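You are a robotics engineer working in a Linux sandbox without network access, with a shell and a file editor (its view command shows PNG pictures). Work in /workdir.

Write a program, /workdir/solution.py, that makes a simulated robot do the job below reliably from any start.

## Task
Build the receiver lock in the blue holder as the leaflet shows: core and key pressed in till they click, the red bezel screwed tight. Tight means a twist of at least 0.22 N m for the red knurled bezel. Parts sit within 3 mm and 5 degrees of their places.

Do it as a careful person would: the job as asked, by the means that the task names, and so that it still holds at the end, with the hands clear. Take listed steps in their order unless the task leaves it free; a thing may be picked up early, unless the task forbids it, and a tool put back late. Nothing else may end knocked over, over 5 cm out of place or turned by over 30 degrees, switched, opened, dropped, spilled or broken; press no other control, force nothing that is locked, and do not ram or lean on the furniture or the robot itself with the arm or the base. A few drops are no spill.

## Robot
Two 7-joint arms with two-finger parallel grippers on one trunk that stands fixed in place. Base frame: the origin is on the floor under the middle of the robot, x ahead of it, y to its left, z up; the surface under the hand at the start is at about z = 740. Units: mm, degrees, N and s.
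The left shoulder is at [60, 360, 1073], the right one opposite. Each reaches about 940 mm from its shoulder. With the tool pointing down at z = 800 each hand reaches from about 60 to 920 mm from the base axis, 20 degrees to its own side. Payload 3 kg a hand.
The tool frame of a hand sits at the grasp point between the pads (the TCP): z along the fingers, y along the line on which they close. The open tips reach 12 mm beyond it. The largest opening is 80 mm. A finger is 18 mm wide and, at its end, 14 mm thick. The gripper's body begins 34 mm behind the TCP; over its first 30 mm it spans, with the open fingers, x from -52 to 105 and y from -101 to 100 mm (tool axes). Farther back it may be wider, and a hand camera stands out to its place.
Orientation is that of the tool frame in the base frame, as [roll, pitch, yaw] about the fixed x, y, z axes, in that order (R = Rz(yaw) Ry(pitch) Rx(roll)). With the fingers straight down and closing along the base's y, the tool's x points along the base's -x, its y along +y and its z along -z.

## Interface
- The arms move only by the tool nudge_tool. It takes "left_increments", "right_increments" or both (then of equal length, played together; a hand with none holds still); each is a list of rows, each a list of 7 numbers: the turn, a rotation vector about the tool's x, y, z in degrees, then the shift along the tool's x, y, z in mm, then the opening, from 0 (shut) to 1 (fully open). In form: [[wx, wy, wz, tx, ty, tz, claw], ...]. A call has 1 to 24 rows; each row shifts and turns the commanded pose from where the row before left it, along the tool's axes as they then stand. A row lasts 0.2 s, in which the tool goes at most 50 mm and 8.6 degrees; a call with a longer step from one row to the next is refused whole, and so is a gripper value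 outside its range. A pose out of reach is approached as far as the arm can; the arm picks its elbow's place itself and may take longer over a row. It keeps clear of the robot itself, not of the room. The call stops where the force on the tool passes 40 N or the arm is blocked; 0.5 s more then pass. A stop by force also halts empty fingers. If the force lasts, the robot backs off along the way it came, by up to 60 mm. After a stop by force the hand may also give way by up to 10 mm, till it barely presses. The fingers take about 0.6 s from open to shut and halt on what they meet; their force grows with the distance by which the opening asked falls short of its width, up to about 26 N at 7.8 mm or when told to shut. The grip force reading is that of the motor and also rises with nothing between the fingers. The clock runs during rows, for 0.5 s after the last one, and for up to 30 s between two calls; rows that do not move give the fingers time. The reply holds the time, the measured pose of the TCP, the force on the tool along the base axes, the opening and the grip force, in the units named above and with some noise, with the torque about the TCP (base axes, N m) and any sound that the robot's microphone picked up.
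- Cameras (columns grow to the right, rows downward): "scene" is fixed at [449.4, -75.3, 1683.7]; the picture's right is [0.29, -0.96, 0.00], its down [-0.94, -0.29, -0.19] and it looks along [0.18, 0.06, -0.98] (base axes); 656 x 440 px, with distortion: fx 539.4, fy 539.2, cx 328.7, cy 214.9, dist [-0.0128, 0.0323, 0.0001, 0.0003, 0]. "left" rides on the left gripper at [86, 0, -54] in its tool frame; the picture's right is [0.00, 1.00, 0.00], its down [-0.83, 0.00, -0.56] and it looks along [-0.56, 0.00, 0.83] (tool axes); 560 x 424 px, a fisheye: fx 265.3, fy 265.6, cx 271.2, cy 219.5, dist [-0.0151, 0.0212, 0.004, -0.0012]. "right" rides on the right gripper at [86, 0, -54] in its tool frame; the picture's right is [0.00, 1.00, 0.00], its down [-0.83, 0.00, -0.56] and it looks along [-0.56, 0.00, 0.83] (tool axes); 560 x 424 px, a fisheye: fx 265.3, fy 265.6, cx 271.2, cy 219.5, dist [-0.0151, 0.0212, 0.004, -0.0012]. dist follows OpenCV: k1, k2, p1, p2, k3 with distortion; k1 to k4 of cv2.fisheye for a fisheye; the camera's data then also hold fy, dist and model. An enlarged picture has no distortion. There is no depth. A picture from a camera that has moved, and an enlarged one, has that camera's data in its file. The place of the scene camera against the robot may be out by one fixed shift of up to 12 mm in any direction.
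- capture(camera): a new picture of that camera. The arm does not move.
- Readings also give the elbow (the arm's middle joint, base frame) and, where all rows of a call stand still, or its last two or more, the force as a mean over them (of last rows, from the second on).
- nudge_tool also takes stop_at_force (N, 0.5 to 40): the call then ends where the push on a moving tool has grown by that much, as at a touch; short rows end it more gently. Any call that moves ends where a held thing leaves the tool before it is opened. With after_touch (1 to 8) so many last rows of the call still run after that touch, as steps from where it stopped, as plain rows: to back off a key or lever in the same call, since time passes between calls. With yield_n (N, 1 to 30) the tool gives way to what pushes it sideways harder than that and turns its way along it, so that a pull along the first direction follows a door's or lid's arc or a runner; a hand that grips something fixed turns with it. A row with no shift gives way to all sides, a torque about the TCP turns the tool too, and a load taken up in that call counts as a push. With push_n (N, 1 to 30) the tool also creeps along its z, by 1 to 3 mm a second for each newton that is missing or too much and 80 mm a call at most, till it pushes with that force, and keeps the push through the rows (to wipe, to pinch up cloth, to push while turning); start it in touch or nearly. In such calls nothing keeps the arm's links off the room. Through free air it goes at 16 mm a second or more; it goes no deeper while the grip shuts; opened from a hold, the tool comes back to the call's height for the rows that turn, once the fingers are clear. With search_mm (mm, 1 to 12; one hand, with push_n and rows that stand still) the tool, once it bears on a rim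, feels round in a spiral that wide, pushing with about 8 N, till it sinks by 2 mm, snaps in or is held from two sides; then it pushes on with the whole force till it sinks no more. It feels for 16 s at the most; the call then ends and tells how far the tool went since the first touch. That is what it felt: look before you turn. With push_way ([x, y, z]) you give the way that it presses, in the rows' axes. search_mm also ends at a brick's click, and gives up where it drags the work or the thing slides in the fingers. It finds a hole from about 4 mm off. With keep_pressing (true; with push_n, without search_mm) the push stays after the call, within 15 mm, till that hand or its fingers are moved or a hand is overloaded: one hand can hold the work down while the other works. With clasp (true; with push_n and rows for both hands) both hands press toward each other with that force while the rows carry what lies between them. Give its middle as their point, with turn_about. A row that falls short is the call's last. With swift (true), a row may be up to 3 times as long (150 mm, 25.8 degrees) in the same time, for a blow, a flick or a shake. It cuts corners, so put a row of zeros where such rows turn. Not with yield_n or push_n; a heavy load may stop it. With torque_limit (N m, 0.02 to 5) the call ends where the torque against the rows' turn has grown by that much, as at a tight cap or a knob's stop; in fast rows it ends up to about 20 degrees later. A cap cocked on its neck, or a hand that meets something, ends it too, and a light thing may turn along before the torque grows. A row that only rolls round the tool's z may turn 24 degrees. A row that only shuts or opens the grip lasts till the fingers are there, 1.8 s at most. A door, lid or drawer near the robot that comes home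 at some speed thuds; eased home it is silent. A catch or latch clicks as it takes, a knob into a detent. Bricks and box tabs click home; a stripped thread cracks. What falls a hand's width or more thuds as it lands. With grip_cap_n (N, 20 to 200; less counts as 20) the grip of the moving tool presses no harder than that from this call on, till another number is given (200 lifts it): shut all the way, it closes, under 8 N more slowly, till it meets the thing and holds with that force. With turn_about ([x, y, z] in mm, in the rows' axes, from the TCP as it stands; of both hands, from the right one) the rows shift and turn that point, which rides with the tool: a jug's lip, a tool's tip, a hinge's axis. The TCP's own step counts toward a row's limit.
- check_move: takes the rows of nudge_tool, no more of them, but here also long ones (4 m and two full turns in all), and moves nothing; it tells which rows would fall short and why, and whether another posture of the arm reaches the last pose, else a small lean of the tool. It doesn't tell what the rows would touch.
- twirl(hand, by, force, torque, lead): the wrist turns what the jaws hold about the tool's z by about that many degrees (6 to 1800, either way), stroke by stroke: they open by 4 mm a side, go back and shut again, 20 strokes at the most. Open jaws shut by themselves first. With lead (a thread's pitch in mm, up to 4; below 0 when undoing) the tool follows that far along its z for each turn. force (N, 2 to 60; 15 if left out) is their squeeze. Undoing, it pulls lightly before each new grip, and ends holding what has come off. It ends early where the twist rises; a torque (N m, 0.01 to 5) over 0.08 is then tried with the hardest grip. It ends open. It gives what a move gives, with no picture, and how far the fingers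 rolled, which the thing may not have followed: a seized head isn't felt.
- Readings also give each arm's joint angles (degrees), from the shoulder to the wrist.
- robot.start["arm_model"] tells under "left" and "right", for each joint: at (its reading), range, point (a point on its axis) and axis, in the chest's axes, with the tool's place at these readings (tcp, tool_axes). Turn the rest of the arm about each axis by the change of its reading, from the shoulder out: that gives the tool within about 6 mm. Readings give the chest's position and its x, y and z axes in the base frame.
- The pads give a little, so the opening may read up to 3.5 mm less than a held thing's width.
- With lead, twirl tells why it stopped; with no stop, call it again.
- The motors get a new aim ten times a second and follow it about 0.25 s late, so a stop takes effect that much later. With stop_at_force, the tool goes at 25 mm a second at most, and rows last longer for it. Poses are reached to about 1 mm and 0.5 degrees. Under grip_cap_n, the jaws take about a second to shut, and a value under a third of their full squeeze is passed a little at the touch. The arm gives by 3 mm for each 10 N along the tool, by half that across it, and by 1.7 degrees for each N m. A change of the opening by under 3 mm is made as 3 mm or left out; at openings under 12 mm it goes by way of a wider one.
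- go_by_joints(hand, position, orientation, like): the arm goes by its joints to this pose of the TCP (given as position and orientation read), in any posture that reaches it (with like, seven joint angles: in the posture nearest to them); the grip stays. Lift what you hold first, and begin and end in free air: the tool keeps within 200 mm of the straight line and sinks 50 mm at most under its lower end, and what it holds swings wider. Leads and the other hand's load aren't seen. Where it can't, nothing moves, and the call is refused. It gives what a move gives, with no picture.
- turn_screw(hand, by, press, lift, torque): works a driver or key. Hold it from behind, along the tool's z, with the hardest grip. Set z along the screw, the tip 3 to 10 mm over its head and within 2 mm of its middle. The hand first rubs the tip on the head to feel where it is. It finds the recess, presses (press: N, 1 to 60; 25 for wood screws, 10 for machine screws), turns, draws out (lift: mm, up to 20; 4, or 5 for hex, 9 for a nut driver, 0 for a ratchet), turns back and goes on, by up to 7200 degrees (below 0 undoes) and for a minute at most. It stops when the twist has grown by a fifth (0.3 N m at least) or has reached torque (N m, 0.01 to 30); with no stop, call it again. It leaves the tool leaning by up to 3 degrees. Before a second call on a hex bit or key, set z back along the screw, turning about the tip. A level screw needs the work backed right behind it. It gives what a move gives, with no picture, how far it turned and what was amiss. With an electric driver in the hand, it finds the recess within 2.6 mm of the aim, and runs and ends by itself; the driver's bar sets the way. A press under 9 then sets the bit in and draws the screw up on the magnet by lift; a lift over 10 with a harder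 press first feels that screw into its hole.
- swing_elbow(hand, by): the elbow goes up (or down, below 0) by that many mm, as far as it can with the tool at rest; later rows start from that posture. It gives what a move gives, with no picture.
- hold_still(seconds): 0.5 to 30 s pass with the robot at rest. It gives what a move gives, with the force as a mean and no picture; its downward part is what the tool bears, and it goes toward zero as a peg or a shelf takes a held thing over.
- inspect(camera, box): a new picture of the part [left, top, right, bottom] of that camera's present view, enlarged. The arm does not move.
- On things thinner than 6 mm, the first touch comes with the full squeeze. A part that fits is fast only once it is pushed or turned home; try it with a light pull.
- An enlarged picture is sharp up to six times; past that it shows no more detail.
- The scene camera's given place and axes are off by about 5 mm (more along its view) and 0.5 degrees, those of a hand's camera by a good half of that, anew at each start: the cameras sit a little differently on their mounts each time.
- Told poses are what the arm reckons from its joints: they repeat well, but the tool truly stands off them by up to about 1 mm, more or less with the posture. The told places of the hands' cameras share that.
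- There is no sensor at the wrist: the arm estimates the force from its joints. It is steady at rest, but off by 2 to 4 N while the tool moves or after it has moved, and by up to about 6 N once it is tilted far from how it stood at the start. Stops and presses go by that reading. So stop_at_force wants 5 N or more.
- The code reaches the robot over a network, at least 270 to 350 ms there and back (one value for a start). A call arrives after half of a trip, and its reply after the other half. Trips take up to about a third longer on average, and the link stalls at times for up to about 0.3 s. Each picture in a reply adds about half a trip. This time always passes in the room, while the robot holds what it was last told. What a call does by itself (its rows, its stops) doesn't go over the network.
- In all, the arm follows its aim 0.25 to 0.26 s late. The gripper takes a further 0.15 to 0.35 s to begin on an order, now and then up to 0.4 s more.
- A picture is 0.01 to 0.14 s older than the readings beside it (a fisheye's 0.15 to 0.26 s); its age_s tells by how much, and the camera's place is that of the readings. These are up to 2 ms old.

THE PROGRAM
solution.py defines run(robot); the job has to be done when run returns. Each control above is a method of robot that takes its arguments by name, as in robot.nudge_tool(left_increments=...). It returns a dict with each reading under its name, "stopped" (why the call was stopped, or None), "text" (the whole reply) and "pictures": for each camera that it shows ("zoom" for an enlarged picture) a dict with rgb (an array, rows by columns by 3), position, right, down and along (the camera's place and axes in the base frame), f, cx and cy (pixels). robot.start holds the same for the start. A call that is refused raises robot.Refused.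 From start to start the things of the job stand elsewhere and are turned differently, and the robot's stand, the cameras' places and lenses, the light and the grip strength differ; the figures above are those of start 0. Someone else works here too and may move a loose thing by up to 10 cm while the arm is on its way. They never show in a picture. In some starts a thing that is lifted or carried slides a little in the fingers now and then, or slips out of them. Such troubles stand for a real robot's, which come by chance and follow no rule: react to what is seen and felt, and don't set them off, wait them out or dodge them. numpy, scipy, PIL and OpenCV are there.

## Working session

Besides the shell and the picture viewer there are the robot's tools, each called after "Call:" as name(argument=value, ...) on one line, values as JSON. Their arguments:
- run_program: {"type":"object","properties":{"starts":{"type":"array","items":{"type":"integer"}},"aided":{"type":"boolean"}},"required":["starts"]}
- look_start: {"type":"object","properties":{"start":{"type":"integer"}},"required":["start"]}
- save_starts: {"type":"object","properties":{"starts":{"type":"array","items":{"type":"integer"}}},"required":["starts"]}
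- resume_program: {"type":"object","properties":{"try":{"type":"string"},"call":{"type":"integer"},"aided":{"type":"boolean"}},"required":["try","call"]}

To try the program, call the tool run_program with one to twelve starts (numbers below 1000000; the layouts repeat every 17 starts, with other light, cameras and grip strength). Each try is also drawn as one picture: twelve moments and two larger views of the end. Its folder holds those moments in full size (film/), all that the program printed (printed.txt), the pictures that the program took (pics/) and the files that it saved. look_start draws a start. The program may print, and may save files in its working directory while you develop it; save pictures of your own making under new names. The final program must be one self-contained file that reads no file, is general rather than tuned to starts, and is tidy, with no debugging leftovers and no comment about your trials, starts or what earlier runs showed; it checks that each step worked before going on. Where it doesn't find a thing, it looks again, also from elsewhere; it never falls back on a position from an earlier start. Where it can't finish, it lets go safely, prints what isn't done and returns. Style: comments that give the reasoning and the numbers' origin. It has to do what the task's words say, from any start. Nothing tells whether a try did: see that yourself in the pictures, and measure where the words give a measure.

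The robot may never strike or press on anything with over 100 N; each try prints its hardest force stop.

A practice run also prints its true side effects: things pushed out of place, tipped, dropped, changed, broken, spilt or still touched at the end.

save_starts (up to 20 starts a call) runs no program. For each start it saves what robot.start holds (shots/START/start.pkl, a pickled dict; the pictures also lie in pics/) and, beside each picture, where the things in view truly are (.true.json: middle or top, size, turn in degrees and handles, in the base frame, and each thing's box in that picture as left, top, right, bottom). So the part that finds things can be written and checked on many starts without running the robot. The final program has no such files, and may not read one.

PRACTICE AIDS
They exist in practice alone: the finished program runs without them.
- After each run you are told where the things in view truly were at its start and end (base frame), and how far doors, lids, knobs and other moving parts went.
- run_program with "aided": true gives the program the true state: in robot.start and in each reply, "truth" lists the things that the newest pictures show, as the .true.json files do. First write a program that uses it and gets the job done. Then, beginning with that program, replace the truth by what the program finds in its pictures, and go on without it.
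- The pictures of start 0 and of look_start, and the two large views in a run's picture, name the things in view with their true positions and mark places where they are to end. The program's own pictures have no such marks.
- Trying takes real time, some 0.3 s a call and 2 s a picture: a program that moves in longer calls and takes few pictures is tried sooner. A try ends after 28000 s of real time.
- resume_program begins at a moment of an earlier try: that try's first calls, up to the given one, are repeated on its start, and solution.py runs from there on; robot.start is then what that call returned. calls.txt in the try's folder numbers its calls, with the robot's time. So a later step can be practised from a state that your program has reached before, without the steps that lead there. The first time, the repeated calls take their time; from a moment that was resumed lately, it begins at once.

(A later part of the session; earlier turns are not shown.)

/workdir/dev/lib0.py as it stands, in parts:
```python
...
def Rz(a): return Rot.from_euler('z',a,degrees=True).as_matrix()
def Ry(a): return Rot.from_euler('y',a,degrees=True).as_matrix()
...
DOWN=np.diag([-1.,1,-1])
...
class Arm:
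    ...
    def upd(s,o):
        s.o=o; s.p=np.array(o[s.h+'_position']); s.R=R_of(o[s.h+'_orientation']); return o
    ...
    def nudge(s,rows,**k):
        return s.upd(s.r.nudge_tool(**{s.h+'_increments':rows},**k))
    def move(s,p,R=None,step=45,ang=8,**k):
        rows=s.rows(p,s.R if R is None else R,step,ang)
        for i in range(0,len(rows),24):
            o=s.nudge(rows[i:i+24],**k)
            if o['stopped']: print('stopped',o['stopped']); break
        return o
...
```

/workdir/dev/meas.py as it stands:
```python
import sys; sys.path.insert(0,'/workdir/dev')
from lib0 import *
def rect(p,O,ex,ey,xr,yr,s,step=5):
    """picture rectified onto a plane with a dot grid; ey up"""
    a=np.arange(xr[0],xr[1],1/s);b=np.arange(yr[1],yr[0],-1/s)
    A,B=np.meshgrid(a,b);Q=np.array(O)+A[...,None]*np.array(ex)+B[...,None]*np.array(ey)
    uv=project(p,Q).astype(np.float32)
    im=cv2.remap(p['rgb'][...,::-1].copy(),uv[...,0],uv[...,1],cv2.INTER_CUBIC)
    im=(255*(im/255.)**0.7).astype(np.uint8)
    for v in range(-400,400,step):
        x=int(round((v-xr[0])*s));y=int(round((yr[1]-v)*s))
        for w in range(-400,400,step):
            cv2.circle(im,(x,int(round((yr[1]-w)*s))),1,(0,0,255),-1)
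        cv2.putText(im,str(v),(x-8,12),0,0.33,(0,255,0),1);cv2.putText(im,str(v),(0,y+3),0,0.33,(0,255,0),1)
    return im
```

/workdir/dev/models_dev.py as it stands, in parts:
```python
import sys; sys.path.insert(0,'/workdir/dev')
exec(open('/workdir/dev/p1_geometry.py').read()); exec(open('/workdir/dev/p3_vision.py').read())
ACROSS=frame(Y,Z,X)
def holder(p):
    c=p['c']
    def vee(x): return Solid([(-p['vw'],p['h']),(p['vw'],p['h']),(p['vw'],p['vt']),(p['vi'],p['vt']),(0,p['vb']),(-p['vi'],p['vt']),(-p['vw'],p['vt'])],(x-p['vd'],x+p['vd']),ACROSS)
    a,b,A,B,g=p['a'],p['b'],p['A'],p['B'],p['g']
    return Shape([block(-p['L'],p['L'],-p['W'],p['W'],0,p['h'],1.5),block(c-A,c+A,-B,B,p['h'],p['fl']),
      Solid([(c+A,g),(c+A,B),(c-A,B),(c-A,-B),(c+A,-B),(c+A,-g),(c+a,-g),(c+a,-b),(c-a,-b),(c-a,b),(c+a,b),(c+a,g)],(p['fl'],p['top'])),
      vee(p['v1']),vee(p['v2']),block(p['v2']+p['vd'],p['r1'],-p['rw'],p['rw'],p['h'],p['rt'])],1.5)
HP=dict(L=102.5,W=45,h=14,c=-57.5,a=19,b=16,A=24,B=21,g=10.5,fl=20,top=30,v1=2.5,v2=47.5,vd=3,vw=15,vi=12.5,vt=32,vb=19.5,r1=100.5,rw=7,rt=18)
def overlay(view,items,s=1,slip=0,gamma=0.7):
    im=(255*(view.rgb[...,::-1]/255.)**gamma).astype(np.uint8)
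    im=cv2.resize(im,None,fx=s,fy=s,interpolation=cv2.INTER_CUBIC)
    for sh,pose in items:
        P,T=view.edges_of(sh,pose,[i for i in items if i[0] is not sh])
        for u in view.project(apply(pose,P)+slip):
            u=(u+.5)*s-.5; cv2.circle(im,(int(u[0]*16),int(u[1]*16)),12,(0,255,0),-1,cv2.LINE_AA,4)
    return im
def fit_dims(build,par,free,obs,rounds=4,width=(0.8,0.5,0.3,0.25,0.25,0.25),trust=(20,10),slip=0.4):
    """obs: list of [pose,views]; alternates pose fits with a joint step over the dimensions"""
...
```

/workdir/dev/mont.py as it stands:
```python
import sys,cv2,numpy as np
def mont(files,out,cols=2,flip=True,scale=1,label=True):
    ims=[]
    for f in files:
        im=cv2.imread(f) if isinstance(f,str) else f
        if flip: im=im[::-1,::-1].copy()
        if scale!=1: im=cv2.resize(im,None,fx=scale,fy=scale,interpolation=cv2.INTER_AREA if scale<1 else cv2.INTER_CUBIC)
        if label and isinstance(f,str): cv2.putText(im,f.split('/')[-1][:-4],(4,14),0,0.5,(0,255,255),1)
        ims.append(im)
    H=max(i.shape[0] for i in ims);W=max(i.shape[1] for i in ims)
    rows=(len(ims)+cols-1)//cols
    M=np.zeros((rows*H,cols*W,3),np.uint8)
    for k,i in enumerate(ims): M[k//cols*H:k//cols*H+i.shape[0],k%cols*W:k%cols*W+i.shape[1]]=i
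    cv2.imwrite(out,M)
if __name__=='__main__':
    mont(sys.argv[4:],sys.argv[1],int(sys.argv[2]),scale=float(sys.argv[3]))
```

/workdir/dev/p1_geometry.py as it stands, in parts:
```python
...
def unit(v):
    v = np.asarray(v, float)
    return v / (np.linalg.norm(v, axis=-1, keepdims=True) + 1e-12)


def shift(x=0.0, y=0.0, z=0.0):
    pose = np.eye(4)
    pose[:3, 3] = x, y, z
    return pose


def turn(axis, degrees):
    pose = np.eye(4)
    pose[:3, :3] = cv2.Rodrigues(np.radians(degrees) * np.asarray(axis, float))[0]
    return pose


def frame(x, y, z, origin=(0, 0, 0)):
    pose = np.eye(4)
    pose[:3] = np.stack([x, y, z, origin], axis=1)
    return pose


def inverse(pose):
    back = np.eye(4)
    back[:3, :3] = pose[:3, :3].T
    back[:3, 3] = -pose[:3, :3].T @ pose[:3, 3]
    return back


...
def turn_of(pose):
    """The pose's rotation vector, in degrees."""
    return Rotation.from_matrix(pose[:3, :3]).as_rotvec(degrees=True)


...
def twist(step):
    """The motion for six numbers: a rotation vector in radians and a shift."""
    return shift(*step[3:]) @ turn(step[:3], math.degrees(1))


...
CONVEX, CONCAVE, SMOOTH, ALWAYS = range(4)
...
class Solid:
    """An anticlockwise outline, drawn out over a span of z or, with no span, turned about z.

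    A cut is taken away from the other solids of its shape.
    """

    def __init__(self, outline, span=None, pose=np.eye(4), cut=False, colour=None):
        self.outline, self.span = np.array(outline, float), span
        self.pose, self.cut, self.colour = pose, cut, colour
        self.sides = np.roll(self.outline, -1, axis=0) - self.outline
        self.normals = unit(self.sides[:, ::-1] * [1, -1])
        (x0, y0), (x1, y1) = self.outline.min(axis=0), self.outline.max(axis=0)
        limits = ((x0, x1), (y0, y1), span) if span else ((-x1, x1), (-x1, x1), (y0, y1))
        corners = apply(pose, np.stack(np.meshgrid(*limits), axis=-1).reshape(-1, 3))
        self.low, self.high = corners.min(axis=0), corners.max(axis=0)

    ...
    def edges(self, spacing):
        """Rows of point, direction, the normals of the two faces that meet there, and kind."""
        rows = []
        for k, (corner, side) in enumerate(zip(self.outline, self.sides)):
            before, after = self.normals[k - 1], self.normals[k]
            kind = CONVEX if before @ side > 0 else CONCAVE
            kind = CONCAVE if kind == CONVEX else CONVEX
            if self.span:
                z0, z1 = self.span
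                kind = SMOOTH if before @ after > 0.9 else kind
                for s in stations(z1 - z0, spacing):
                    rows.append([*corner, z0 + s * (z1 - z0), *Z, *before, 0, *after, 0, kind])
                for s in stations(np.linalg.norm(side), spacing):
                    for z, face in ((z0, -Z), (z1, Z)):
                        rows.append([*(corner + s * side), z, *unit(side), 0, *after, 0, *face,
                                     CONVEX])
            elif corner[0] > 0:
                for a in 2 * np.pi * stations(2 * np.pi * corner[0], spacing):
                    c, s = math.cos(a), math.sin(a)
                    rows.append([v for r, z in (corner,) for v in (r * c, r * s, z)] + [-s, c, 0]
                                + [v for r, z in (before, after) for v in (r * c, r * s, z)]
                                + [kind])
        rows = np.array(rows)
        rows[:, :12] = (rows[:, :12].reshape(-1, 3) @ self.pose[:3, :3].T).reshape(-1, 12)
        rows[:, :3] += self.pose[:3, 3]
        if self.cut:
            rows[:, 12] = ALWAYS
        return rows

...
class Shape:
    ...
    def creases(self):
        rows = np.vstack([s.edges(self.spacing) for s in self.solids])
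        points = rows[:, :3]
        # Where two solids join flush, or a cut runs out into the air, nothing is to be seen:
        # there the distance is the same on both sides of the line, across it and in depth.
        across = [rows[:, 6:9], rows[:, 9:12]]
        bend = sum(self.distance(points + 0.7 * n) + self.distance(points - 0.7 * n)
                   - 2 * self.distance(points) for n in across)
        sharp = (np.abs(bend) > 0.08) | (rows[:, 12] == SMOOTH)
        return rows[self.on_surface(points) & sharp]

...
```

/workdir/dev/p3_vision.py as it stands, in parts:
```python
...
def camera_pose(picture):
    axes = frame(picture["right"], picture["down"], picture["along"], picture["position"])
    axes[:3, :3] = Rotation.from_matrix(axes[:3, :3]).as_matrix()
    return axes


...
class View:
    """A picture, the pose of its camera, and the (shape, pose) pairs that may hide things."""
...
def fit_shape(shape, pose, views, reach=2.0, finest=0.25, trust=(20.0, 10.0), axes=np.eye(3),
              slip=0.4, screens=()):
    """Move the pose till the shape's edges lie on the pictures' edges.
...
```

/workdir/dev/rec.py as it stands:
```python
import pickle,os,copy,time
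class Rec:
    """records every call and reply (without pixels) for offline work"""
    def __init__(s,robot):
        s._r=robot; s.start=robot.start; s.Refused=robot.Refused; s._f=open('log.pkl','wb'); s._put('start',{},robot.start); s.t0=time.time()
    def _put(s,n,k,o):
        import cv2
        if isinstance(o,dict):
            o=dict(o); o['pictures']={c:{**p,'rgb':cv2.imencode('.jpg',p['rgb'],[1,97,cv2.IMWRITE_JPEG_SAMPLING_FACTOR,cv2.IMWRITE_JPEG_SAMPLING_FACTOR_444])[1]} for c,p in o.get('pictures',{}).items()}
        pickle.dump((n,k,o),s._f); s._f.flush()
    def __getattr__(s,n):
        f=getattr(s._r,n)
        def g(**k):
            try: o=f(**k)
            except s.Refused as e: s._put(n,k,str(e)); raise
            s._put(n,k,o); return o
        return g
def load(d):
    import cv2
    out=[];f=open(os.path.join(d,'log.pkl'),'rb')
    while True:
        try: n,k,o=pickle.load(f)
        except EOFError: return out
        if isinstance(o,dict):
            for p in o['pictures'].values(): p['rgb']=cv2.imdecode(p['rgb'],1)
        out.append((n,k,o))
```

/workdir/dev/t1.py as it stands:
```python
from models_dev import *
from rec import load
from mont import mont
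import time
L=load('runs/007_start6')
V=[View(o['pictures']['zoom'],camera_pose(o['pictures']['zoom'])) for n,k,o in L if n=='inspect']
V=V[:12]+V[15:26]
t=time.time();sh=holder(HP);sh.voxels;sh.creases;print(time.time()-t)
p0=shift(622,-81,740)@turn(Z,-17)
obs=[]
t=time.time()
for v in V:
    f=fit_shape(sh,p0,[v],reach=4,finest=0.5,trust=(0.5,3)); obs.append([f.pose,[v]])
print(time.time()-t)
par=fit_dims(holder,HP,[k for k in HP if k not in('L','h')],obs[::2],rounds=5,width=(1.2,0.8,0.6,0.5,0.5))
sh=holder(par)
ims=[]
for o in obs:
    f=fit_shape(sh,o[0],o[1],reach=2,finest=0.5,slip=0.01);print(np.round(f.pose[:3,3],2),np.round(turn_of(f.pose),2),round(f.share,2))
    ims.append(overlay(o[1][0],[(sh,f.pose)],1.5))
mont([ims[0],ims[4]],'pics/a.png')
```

View /workdir/pics/a.png

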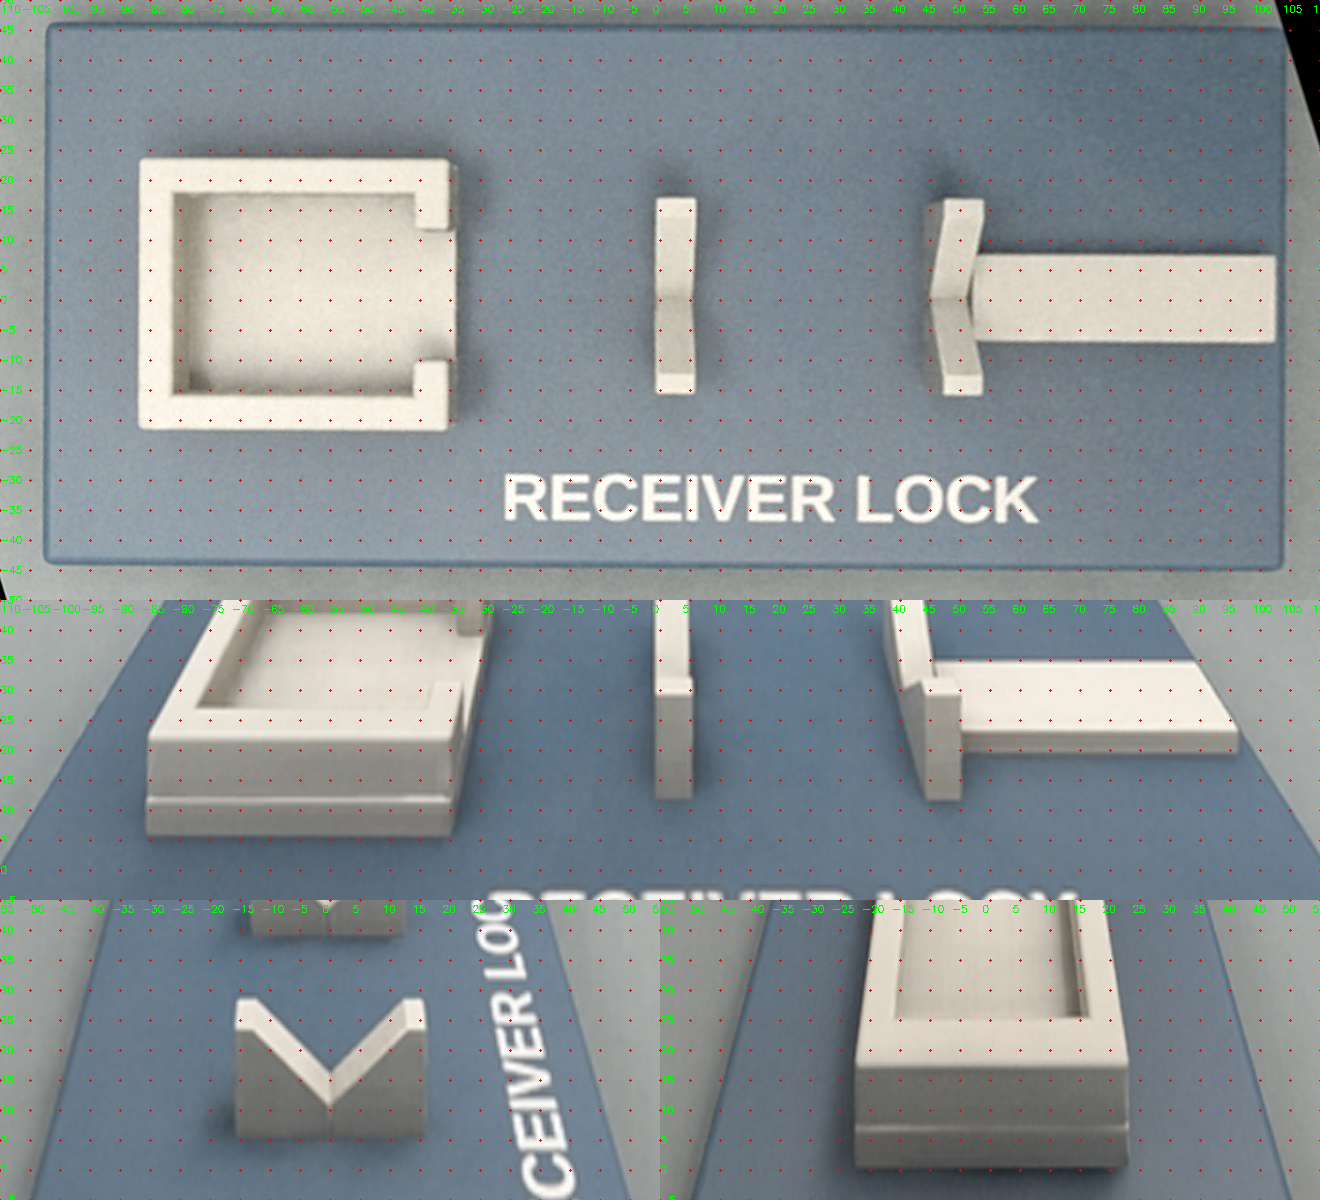

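```bash
cd /workdir; python3 - <<'EOF'
s=open('dev/p1_geometry.py').read()
s=s.replace("""            kind = CONVEX if before @ side > 0 else CONCAVE
            kind = CONCAVE if kind == CONVEX else CONVEX
""","""            kind = CONVEX if before @ side < 0 else CONCAVE
""")
open('dev/p1_geometry.py','w').write(s)
EOF
time python3 dev/t1.py
```

```text
0.29694628715515137
1.6610994338989258
0 0.741 {'W': 44.86, 'c': -57.45, 'a': 18.9, 'b': 15.86, 'A': 24.1, 'B': 21.17, 'g': 10.34, 'fl': 19.69, 'top': 29.88, 'v1': 2.23, 'v2': 46.89, 'vd': 3.09, 'vw': 15.09, 'vi': 12.09, 'vt': 31.6, 'vb': 19.28, 'r1': 100.14, 'rw': 7.1, 'rt': 18.57}
1 0.697 {'W': 44.8, 'c': -57.41, 'a': 18.88, 'b': 15.85, 'A': 24.15, 'B': 21.2, 'g': 10.32, 'fl': 19.43, 'top': 29.9, 'v1': 2.15, 'v2': 46.6, 'vd': 3.11, 'vw': 15.09, 'vi': 12.09, 'vt': 31.6, 'vb': 19.28, 'r1': 99.94, 'rw': 7.14, 'rt': 18.68}
2 0.65 {'W': 44.75, 'c': -57.41, 'a': 18.84, 'b': 15.82, 'A': 24.16, 'B': 21.18, 'g': 10.3, 'fl': 19.34, 'top': 29.9, 'v1': 2.08, 'v2': 46.39, 'vd': 3.12, 'vw': 15.08, 'vi': 12.1, 'vt': 31.65, 'vb': 19.39, 'r1': 99.65, 'rw': 7.15, 'rt': 18.82}
3 0.618 {'W': 44.7, 'c': -57.42, 'a': 18.81, 'b': 15.8, 'A': 24.16, 'B': 21.16, 'g': 10.29, 'fl': 19.33, 'top': 29.93, 'v1': 2.02, 'v2': 46.23, 'vd': 3.12, 'vw': 15.07, 'vi': 12.11, 'vt': 31.71, 'vb': 19.48, 'r1': 99.35, 'rw': 7.15, 'rt': 18.9}
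4 0.625 {'W': 44.67, 'c': -57.43, 'a': 18.83, 'b': 15.8, 'A': 24.15, 'B': 21.18, 'g': 10.27, 'fl': 19.34, 'top': 29.97, 'v1': 2.0, 'v2': 46.2, 'vd': 3.12, 'vw': 15.07, 'vi': 12.13, 'vt': 31.74, 'vb': 19.51, 'r1': 99.36, 'rw': 7.15, 'rt': 18.85}
[622.24 -81.18 739.99] [ -1.85  -0.38 -17.17] 0.73
[621.42 -79.9  742.16] [ -0.05   0.16 -17.17] 0.64
[621.73 -79.84 741.51] [ -0.23  -0.08 -17.34] 0.58
[622.05 -79.92 740.36] [  0.5   -0.42 -17.35] 0.7
[621.29 -81.16 740.99] [ -0.2   -0.39 -17.5 ] 0.65
[623.26 -80.69 740.92] [ -0.14  -0.26 -17.  ] 0.65
[621.92 -82.25 741.38] [ -0.04  -0.4  -17.43] 0.65
[622.1  -82.08 739.12] [ -0.1    0.19 -17.4 ] 0.64
[621.33 -80.55 740.34] [ -0.21  -0.24 -17.47] 0.67
[622.64 -80.01 739.93] [ -0.19  -0.21 -17.19] 0.62
[621.84 -80.63 740.38] [  0.27  -0.62 -17.41] 0.7
[622.8  -81.46 738.99] [ -1.65  -0.11 -17.2 ] 0.67
[624.34 -79.31 739.77] [ -0.07   0.29 -17.06] 0.62
[625.4  -78.87 738.83] [ -0.31  -0.02 -17.23] 0.61
[626.05 -78.7  737.34] [  0.86  -0.68 -17.28] 0.68
[620.73 -77.74 738.74] [ -0.23  -0.44 -17.41] 0.64
[624.83 -83.9  738.38] [ -0.07  -0.07 -16.96] 0.63
[619.   -81.1  739.82] [  0.03  -0.47 -17.28] 0.63
[620.37 -85.11 737.68] [ -0.02   0.16 -17.18] 0.61
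[623.17 -77.87 739.7 ] [ -0.33  -0.2  -17.37] 0.64
[623.12 -80.43 740.11] [ -0.14  -0.78 -16.86] 0.43
[622.27 -77.35 738.2 ] [  0.2   -0.61 -17.29] 0.69
[624.8  -84.14 736.22] [ -1.74   0.04 -17.13] 0.65
real	0m8.117s
user	0m11.260s
sys	0m0.515s
```

View /workdir/pics/a.png

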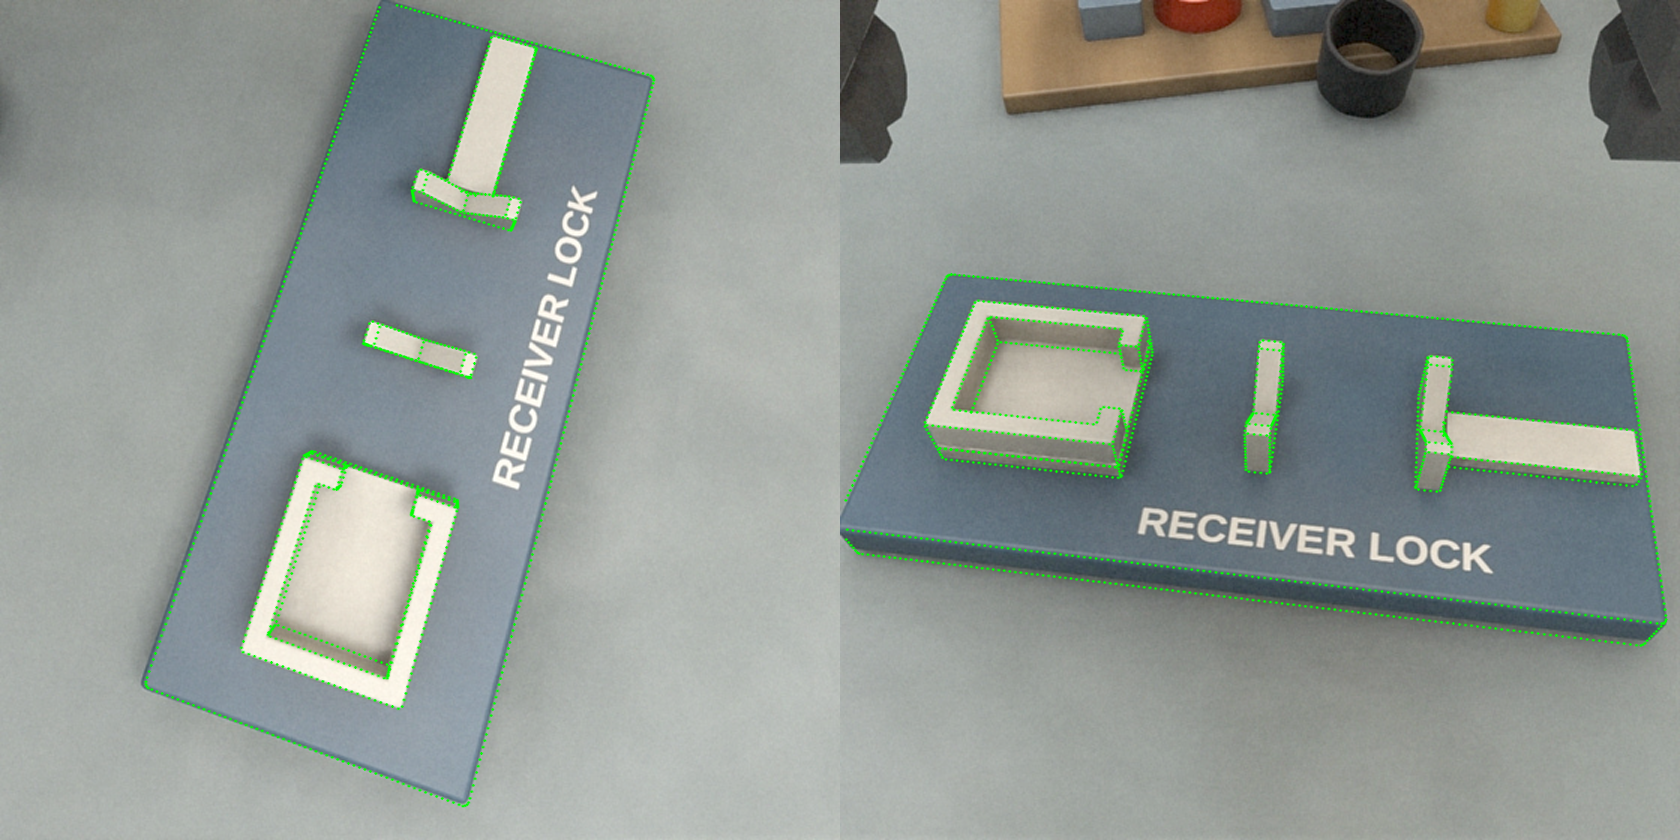

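```bash
cd /workdir; python3 - <<'EOF'
s=open('dev/p1_geometry.py').read()
s=s.replace("""    A cut is taken away from the other solids of its shape.
""","""    A cut is taken away from the other solids of its shape. A blunt solid has no edges to go by.
""")
s=s.replace("cut=False, colour=None):\n        self.outline, self.span = np.array(outline, float), span\n        self.pose, self.cut, self.colour = pose, cut, colour","cut=False, blunt=False):\n        self.outline, self.span = np.array(outline, float), span\n        self.pose, self.cut, self.blunt = pose, cut, blunt")
s=s.replace("rows = np.vstack([s.edges(self.spacing) for s in self.solids])","rows = np.vstack([s.edges(self.spacing) for s in self.solids if not s.blunt])")
open('dev/p1_geometry.py','w').write(s)
s=open('dev/models_dev.py').read()
s=s.replace("0,p['h'],1.5)","0,p['h'],1.5,blunt=True)")
open('dev/models_dev.py','w').write(s)
EOF
cat > dev/t1.py <<'EOF'
from models_dev import *
from rec import load
from scipy.optimize import least_squares
np.set_printoptions(precision=2,suppress=True,linewidth=150)
L=load('runs/007_start6')
MOUNT=frame(Y,[-.8269,0,-.5624],[-.5624,0,.8269],[86,0,-54]);MOUNT[:3,:3]=Rotation.from_matrix(MOUNT[:3,:3]).as_matrix()
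V=[]
for n,k,o in L:
    if isinstance(o,dict) and 'left_position' in o: st=o
    if n=='inspect':
        v=View(o['pictures']['zoom'],camera_pose(o['pictures']['zoom']));h=k['camera']
        T=shift(*st[h+'_position']);T[:3,:3]=Rotation.from_euler('xyz',st[h+'_orientation'],degrees=True).as_matrix()
        v.tool=T@MOUNT; v.mix=v.pose.copy(); v.mix[:3,3]=T[:3,3]+(v.pose@inverse(MOUNT))[:3,:3]@MOUNT[:3,3]; V.append(v)
V=V[:12]+V[15:26]
HP.update(v1=2.0,v2=46.3,r1=99.4,rt=18.9,fl=19.5)
sh=holder(HP)
p0=shift(622,-81,740)@turn(Z,-17)
obs=[[fit_shape(sh,p0,[v],reach=5,finest=0.5,trust=(0.5,3)).pose,[v]] for v in V]
par=fit_dims(holder,HP,[k for k in HP if k not in('L','h','W','c','r1')],obs,rounds=4,width=(0.8,0.6,0.5,0.5))
sh=holder(par)
F=[fit_shape(sh,o[0],o[1],reach=1,finest=0.5,slip=0.01) for o in obs]
def log(T): return np.concatenate([np.radians(turn_of(T)),T[:3,3]])
for name,idx in (('right',range(12)),('left',range(12,23))):
  for mode in ('pose','mix'):
    def res(x,raw=False):
        H=p0@twist(x[6:12]);out=[]
        for i in idx:
            M=inverse(V[i].pose)@F[i].pose@shift(*sh.middle); M[:3,3]*=1+x[12]
            P=getattr(V[i],mode)@twist(x[:6])@M; Q=H@shift(*sh.middle)
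            r=np.concatenate([np.radians(turn_of(P@inverse(Q))),P[:3,3]-Q[:3,3]])
            C=np.linalg.inv(F[i].weight)*4+np.diag([np.radians(.08)**2]*3+[.2**2]*3)
            out.append(r*([57.3]*3+[1]*3) if raw else np.linalg.cholesky(np.linalg.inv(C)).T@r)
        return np.array(out) if raw else np.concatenate(out)
    s=least_squares(res,np.zeros(13),x_scale=[.01]*3+[1]*3+[.01]*3+[1]*3+[.01])
    print(name,mode,s.cost,'mount',np.degrees(s.x[:3]),s.x[3:6],'holder',np.degrees(s.x[6:9]),s.x[9:12],'scale',s.x[12]*100, res(s.x,True).std(0))
    if name=='right': print(res(s.x,True))
EOF
python3 dev/t1.py
```

```text
0 0.698 {'a': 18.84, 'b': 15.78, 'A': 24.12, 'B': 21.15, 'g': 10.35, 'fl': 18.74, 'top': 29.2, 'v1': 1.83, 'v2': 45.98, 'vd': 3.15, 'vw': 15.07, 'vi': 12.11, 'vt': 31.23, 'vb': 18.93, 'rw': 7.12, 'rt': 18.1}
1 0.677 {'a': 18.81, 'b': 15.79, 'A': 24.14, 'B': 21.16, 'g': 10.3, 'fl': 18.47, 'top': 29.0, 'v1': 1.83, 'v2': 45.99, 'vd': 3.15, 'vw': 15.11, 'vi': 12.08, 'vt': 30.87, 'vb': 18.6, 'rw': 7.15, 'rt': 17.66}
2 0.651 {'a': 18.8, 'b': 15.79, 'A': 24.15, 'B': 21.16, 'g': 10.28, 'fl': 18.4, 'top': 28.97, 'v1': 1.84, 'v2': 46.01, 'vd': 3.15, 'vw': 15.13, 'vi': 12.08, 'vt': 30.79, 'vb': 18.52, 'rw': 7.16, 'rt': 17.56}
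3 0.651 {'a': 18.79, 'b': 15.79, 'A': 24.15, 'B': 21.16, 'g': 10.27, 'fl': 18.37, 'top': 28.97, 'v1': 1.85, 'v2': 46.03, 'vd': 3.15, 'vw': 15.14, 'vi': 12.08, 'vt': 30.76, 'vb': 18.49, 'rw': 7.16, 'rt': 17.54}
right pose 12.124505911086091 mount [ 0.18 -0.02  0.19] [-0.91  0.29  1.85] holder [ 0.04 -0.14 -0.48] [0.34 0.22 0.87] scale -0.4597116443679325 [0.41 0.19 0.08 0.14 0.19 0.34]
[[-1.22  0.26  0.1  -0.03 -0.49 -0.01]
 [-0.25  0.12  0.02  0.05  0.07  0.24]
 [-0.02  0.03 -0.03  0.03  0.01  0.07]
 [ 0.5  -0.43 -0.06  0.13 -0.09 -0.59]
 [-0.02  0.02  0.   -0.05 -0.2   0.19]
 [-0.03 -0.06  0.13 -0.02  0.16  0.45]
 [-0.11  0.18 -0.01 -0.41  0.09 -0.53]
 [ 0.14  0.12 -0.1  -0.21  0.11 -0.62]
 [-0.02 -0.04 -0.11 -0.08  0.22  0.1 ]
 [-0.02 -0.05  0.1   0.07  0.17 -0.06]
 [ 0.45 -0.32 -0.1   0.01  0.   -0.09]
 [-0.03 -0.    0.04  0.04  0.04  0.28]]
right mix 13.040011991867548 mount [0.12 0.08 0.13] [-1.21 -0.03  1.51] holder [ 0.05 -0.16 -0.38] [ 1.1  -0.76  0.96] scale -0.4165940988817559 [0.4  0.2  0.08 0.2  0.15 0.36]
[[-1.14  0.24  0.09  0.03 -0.36 -0.09]
 [-0.2   0.1   0.03 -0.04  0.05  0.23]
 [ 0.02  0.01 -0.02  0.1   0.   -0.18]
 [ 0.55 -0.45 -0.05  0.21  0.04 -0.46]
 [ 0.04  0.08  0.01 -0.05  0.01  0.06]
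 [-0.07 -0.08  0.14  0.11  0.24  0.57]
 [-0.11  0.28 -0.01 -0.39  0.13 -0.66]
 [ 0.08  0.16 -0.09 -0.41  0.1  -0.65]
 [ 0.01 -0.05 -0.09 -0.22  0.02  0.17]
 [-0.05 -0.06  0.11  0.18  0.18  0.25]
 [ 0.52 -0.28 -0.09  0.03 -0.18 -0.2 ]
 [-0.05 -0.04  0.05 -0.07 -0.    0.06]]
left pose 26.69642320883419 mount [ 0.15 -0.03  0.23] [-1.86 -2.48 -0.17] holder [ 0.06 -0.1  -0.38] [ 0.17  0.11 -1.13] scale -0.44689997189912756 [0.25 0.24 0.12 0.39 0.22 0.42]
left mix 22.3502518832313 mount [ 0.15 -0.02  0.23] [-1.87 -2.25 -0.42] holder [ 0.08 -0.1  -0.39] [-0.12 -0.36 -0.54] scale -0.5686854410207914 [0.25 0.24 0.12 0.34 0.19 0.37]
```

```bash
cd /workdir; python3 - <<'EOF'
import sys
sys.path.insert(0,'dev')
from meas import *
def P(n): return pickle.load(open(f'runs/005_start12/{n}.pkl','rb'))
Z=np.array([0,0,1.])
R=Rz(16)@Ry(0); a=Rz(106)@np.array([np.cos(np.radians(10)),0,np.sin(np.radians(10))])
i1=rect(P('core_0_89'),[659,185,758],a,Rz(196)[:,0],(-20,20),(-15,15),14,5)
i2=rect(P('barrel_0_89'),[694,350,749.5],Rz(104)[:,0],Rz(194)[:,0],(-20,20),(-15,15),14,5)
i3=rect(P('key_0_40'),[601,130,775],[0,-1,0],Z,(-15,15),(-20,30),11.2,5)
i4=rect(P('shell_0_40'),[568,257,749],[0,-1,0],Z,(-27,27),(-12,70),6.83,5)
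R=Rz(-138)
i5=rect(P('shell_80_40'),np.array([568,257,749])+R[:,0]*18,R[:,1],Z,(-20,20),(-5,45),8.3,5)
i6=rect(P('pin_0_40'),[743,212,765],[0,-1,0],unit([0.64,0,0.77]),(-70,70),(-15,15),8,5)
i7=rect(P('shell_0_89'),[568,257,809],R[:,0],R[:,1],(-20,20),(-15,15),14,5)
i8=rect(P('bezel_0_89'),[600,200,764],R[:,0],R[:,1],(-20,20),(-15,15),14,5)
M=np.zeros((420*2+560+240,1120,3),np.uint8)
def put(i,x,y): M[y:y+i.shape[0],x:x+i.shape[1]]=i[:M.shape[0]-y,:M.shape[1]-x]
put(i1,0,0);put(i2,560,0);put(i7,0,420);put(i8,560,420);put(i3,0,840);put(i4,350,840);put(i5,740,840);put(i6,0,1400)
cv2.imwrite('pics/a.png',M)
EOF
```

```text
(no output)
```

View /workdir/pics/a.png

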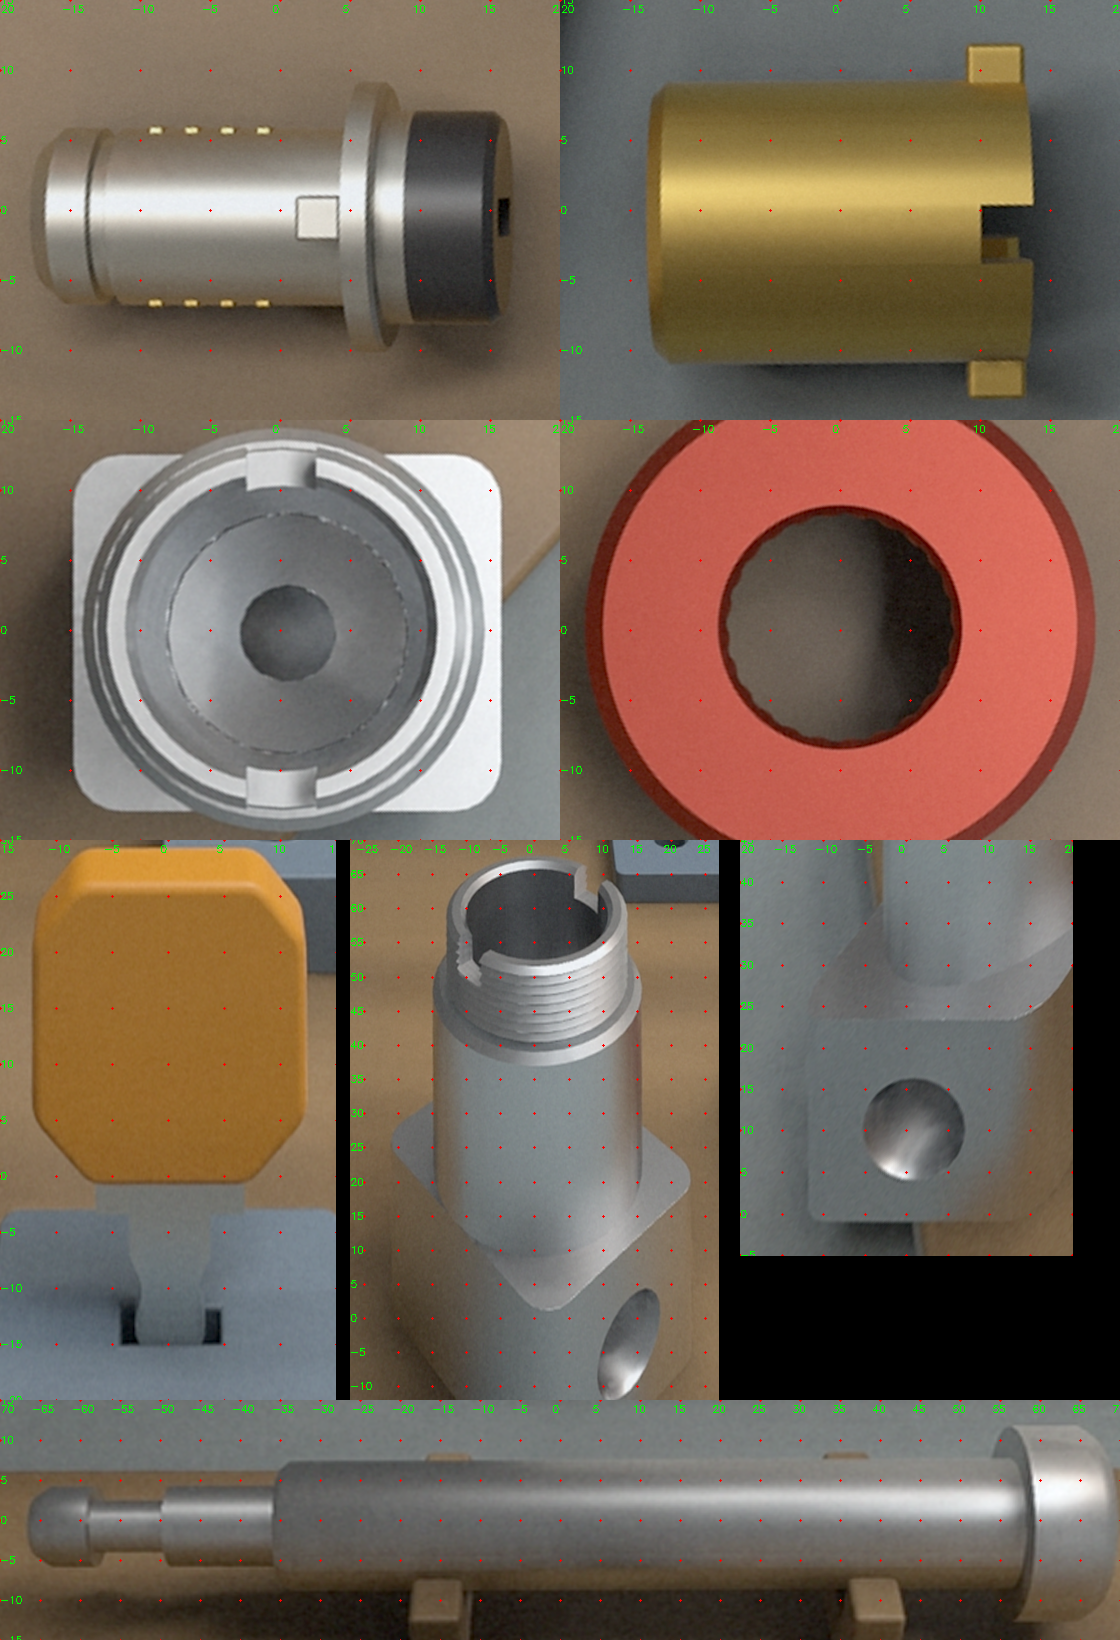

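```bash
cd /workdir
cat > solution.py <<'EOF'
import sys,time; sys.path.insert(0,'/workdir/dev')
from lib0 import *
from rec import Rec
np.set_printoptions(precision=2,suppress=True)
def run(robot):
    robot=Rec(robot)
    T={t['name'].split()[-1]:t for t in robot.start['truth']}
    L=Arm(robot,'left'); A=Arm(robot,'right')
    def s(tag,A=A):
        o=A.o;h=A.h;print(tag,o['time_s'],o[h+'_position'],o[h+'_orientation'],o[h+'_wrist_force'],o[h+'_opening'],o[h+'_grip_force'],o['stopped'],[k for k in o if k not in robot.start])
    A.move([500,-150,800],DOWN);s('move')
    for i in range(2): A.upd(robot.hold_still(seconds=0.5));s('hold')
    A.move([500,-250,800],DOWN);s('move')
    A.nudge([[0,0,0,0,0,0,1]]);s('zero')
    for i in range(3): A.nudge([[0,0,0,0.2,0,0,1]]);s('0.2')
    A.nudge([[0,0,0,0,25,0,1]]*4+[[0,0,0,0,0,0,1]]);s('100+still')
    A.nudge([[0,0,0,0,0,0,1]]);s('zero')
    A.nudge([[0,0,0,0,-25,0,1]]*4);s('-100')
    A.nudge([[0,0,0,0,25,0,1]]*4);s('+100')
    A.upd(robot.hold_still(seconds=1));s('hold')
    A.g=0;A.nudge([[0,0,0,0,0,0,0]]);s('shut')
    A.move([500,-150,760]);s('down')
    A.nudge([[0,0,0,0,0,1,0]]*15,stop_at_force=5);s('touch');print(A.o['text'][:200])
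    A.upd(robot.hold_still(seconds=1));s('hold')
    A.nudge([[0,0,0,0,0,0,0]]);s('zero')
    A.nudge([[0,0,0,0,0,0,0]]*6,push_n=10);s('push10')
    A.nudge([[0,0,0,0,0,0,0]]);s('zero')
    A.nudge([[0,0,0,0,0,-5,0]]);s('-5')
    print(robot.check_move(right_increments=[[0,0,0,0,0,-50,0],[0,0,0,-500,0,0,0]]))
    print(robot.check_move(right_increments=[[0,0,0,0,0,-50,0],[0,0,90,-100,0,0,0]]))
    R=Rz(T['holder']['yaw']);H=np.array(T['holder']['centre'])
    P=H+R@[-80,-62,0];P[2]=800
    A.move(P,R@DOWN);P[2]=757;A.move(P);s('beside')
    A.nudge([[0,0,0,0,0.5,0,0]]*24,stop_at_force=15);s('push holder')
    A.nudge([[0,0,0,0,-5,0,0],[0,0,0,0,0,-40,0]]);A.move([450,-300,950],DOWN)
    B=np.array(T['board']['centre']);P=B+[-125,100,0];P[2]=800
    L.g=0;L.move(P,DOWN);P[2]=755;L.move(P);s('beside',L)
    L.nudge([[0,0,0,-0.6,0,0,0]]*24,stop_at_force=15);s('push board',L)
    L.nudge([[0,0,0,5,0,0,0],[0,0,0,0,0,-40,0]])
EOF
```

```text
(no output)
```

Call:
run_program(starts=[6], aided=true)

```text
start 6: the program ran to its end; ended at 54 s after 32 calls; force stops 0; side effects: none; picture: runs/008_start6/film.png
truly, at the start (base frame, mm): blue lock holder middle [622.0, -81.0, 756.0], turned -17.0 degrees; chrome lock shell middle [580.0, 210.0, 779.0], turned 101.0 degrees; long steel pin middle [743.0, 212.0, 765.0], turned 2.0 degrees; dark plunger middle [619.0, 305.0, 759.0], turned 130.0 degrees; brass barrel middle [757.0, 98.0, 762.0], turned 18.0 degrees; rubber boot middle [691.0, 72.0, 758.0], turned -104.0 degrees; black faced core middle [727.0, 353.0, 748.0], turned 68.0 degrees; red knurled bezel middle [635.0, 129.0, 756.0], turned 10.0 degrees; orange key middle [601.0, 130.0, 775.0], turned -90.0 degrees; receiver parts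 board middle [665.0, 205.0, 752.0], turned -90.0 degrees
truly, at the end (base frame, mm): blue lock holder middle [623.0, -80.0, 756.0], turned -18.0 degrees; chrome lock shell middle [584.0, 210.0, 779.0], turned 101.0 degrees; long steel pin middle [747.0, 210.0, 765.0], turned 1.0 degrees; dark plunger middle [625.0, 305.0, 759.0], turned 129.0 degrees; brass barrel middle [759.0, 95.0, 762.0], turned 17.0 degrees; rubber boot middle [692.0, 71.0, 758.0], turned -106.0 degrees; black faced core middle [727.0, 353.0, 748.0], turned 68.0 degrees; red knurled bezel middle [638.0, 129.0, 756.0], turned 9.0 degrees; orange key middle [605.0, 130.0, 775.0], turned -91.0 degrees; receiver parts board middle [669.0, 204.0, 752.0], turned -91.0 degrees; green t-shirt middle [613.0, -597.0, 781.0], its own corners (two of the hem, then the upper outer ends) [[744.0, -598.0, 743.0], [597.0, -621.0, 742.0], [709.0, -492.0, 741.0], [698.0, -664.0, 741.0]], the middle of its top edge [482.0, -571.0, 748.0], 13% lying open
': [740.0, 1005.0]}], 'pictures': {}}
{'stopped': None, 'text': 'every row is in reach', 'every row is in reach': '', 'truth': [{'name': 'blue lock holder', 'centre': [622.0, -81.0, 756.0], 'size': [205.0, 90.0, 32.0], 'yaw': -17.0, 'tilt': 0, 'foot_top_z': [740.0, 772.0]}, {'name': 'chrome lock shell', 'centre': [580.0, 210.0, 779.0], 'size': [36.0, 30.0, 60.0], 'yaw': 101.0, 'tilt': 0, 'foot_top_z': [749.0, 809.0]}, {'name': 'long steel pin', 'centre': [743.0, 212.0, 765.0], 'size': [24.0, 24.0, 130.0], 'yaw': 2.0, 'tilt': 90, 'foot_top_z': [753.0, 777.0]}, {'name': 'dark plunger', 'centre': [619.0, 305.0, 759.0], 'size': [20.0, 20.0, 19.0], 'yaw': 130.0, 'tilt': 0, 'foot_top_z': [749.0, 768.0]}, {'name': 'brass barrel', 'centre': [757.0, 98.0, 762.0], 'size':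 [19.0, 25.0, 26.0], 'yaw': 18.0, 'tilt': 0, 'foot_top_z': [749.0, 775.0]}, {'name': 'rubber boot', 'centre': [691.0, 72.0, 758.0], 'size': [35.0, 35.0, 26.0], 'yaw': -104.0, 'tilt': 19, 'foot_top_z': [739.0, 777.0]}, {'name': 'black faced core', 'centre': [727.0, 353.0, 748.0], 'size': [19.0, 19.0, 32.0], 'yaw': 68.0, 'tilt': 81, 'foot_top_z': [733.0, 764.0]}, {'name': 'red knurled bezel', 'centre': [635.0, 129.0, 756.0], 'size': [35.0, 35.0, 15.0], 'yaw': 10.0, 'tilt': 0, 'foot_top_z': [749.0, 764.0]}, {'name': 'orange key', 'centre': [601.0, 130.0, 775.0], 'size': [24.0, 6.0, 53.0], 'yaw': -90.0, 'tilt': 3, 'foot_top_z': [749.0, 802.0]}, {'name': 'receiver parts board', 'centre': [665.0, 205.0, 752.0], 'size': [240.0, 220.0, 24.0], 'yaw': -90.0, 'tilt': 0, 'foot_top_z': [740.0, 764.0]}, {'name': 'receiver lock leaflet', 'centre': [917.0, -1.0, 873.0], 'size': [420.0, 193.0, 265.0], 'yaw': -91.0, 'tilt': 0, 'foot_top_z': [740.0, 1005.0]}], 'pictures': {}}
beside 35.4 [527.9, -117.0, 757.8] [179.9, 0.1, 163.0] [-1.1, -0.7, 0.2] 0.0 30.3 None ["right joints allow a turn about the tool's z of"]
push holder 40.4 [528.4, -112.0, 757.5] [-179.9, 0.0, 162.6] [-1.3, -0.6, 1.5] 0.0 30.0 stopped in row 21 (right hand): the force on the tool changed by as much as was asked; the commanded pose now lies on the row's line, as far along as the tool got ["right joints allow a turn about the tool's z of", 'stopped in row 21 (right hand)']
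beside 47.2 [539.9, 305.1, 756.5] [-179.9, 0.1, -179.9] [1.6, -1.0, -1.1] 0.0 30.3 None ["left joints allow a turn about the tool's z of"]
push board 52.8 [552.4, 305.8, 755.1] [-179.8, 0.0, 179.9] [-4.0, 2.7, 1.4] 0.0 30.3 None ["left joints allow a turn about the tool's z of"]
```

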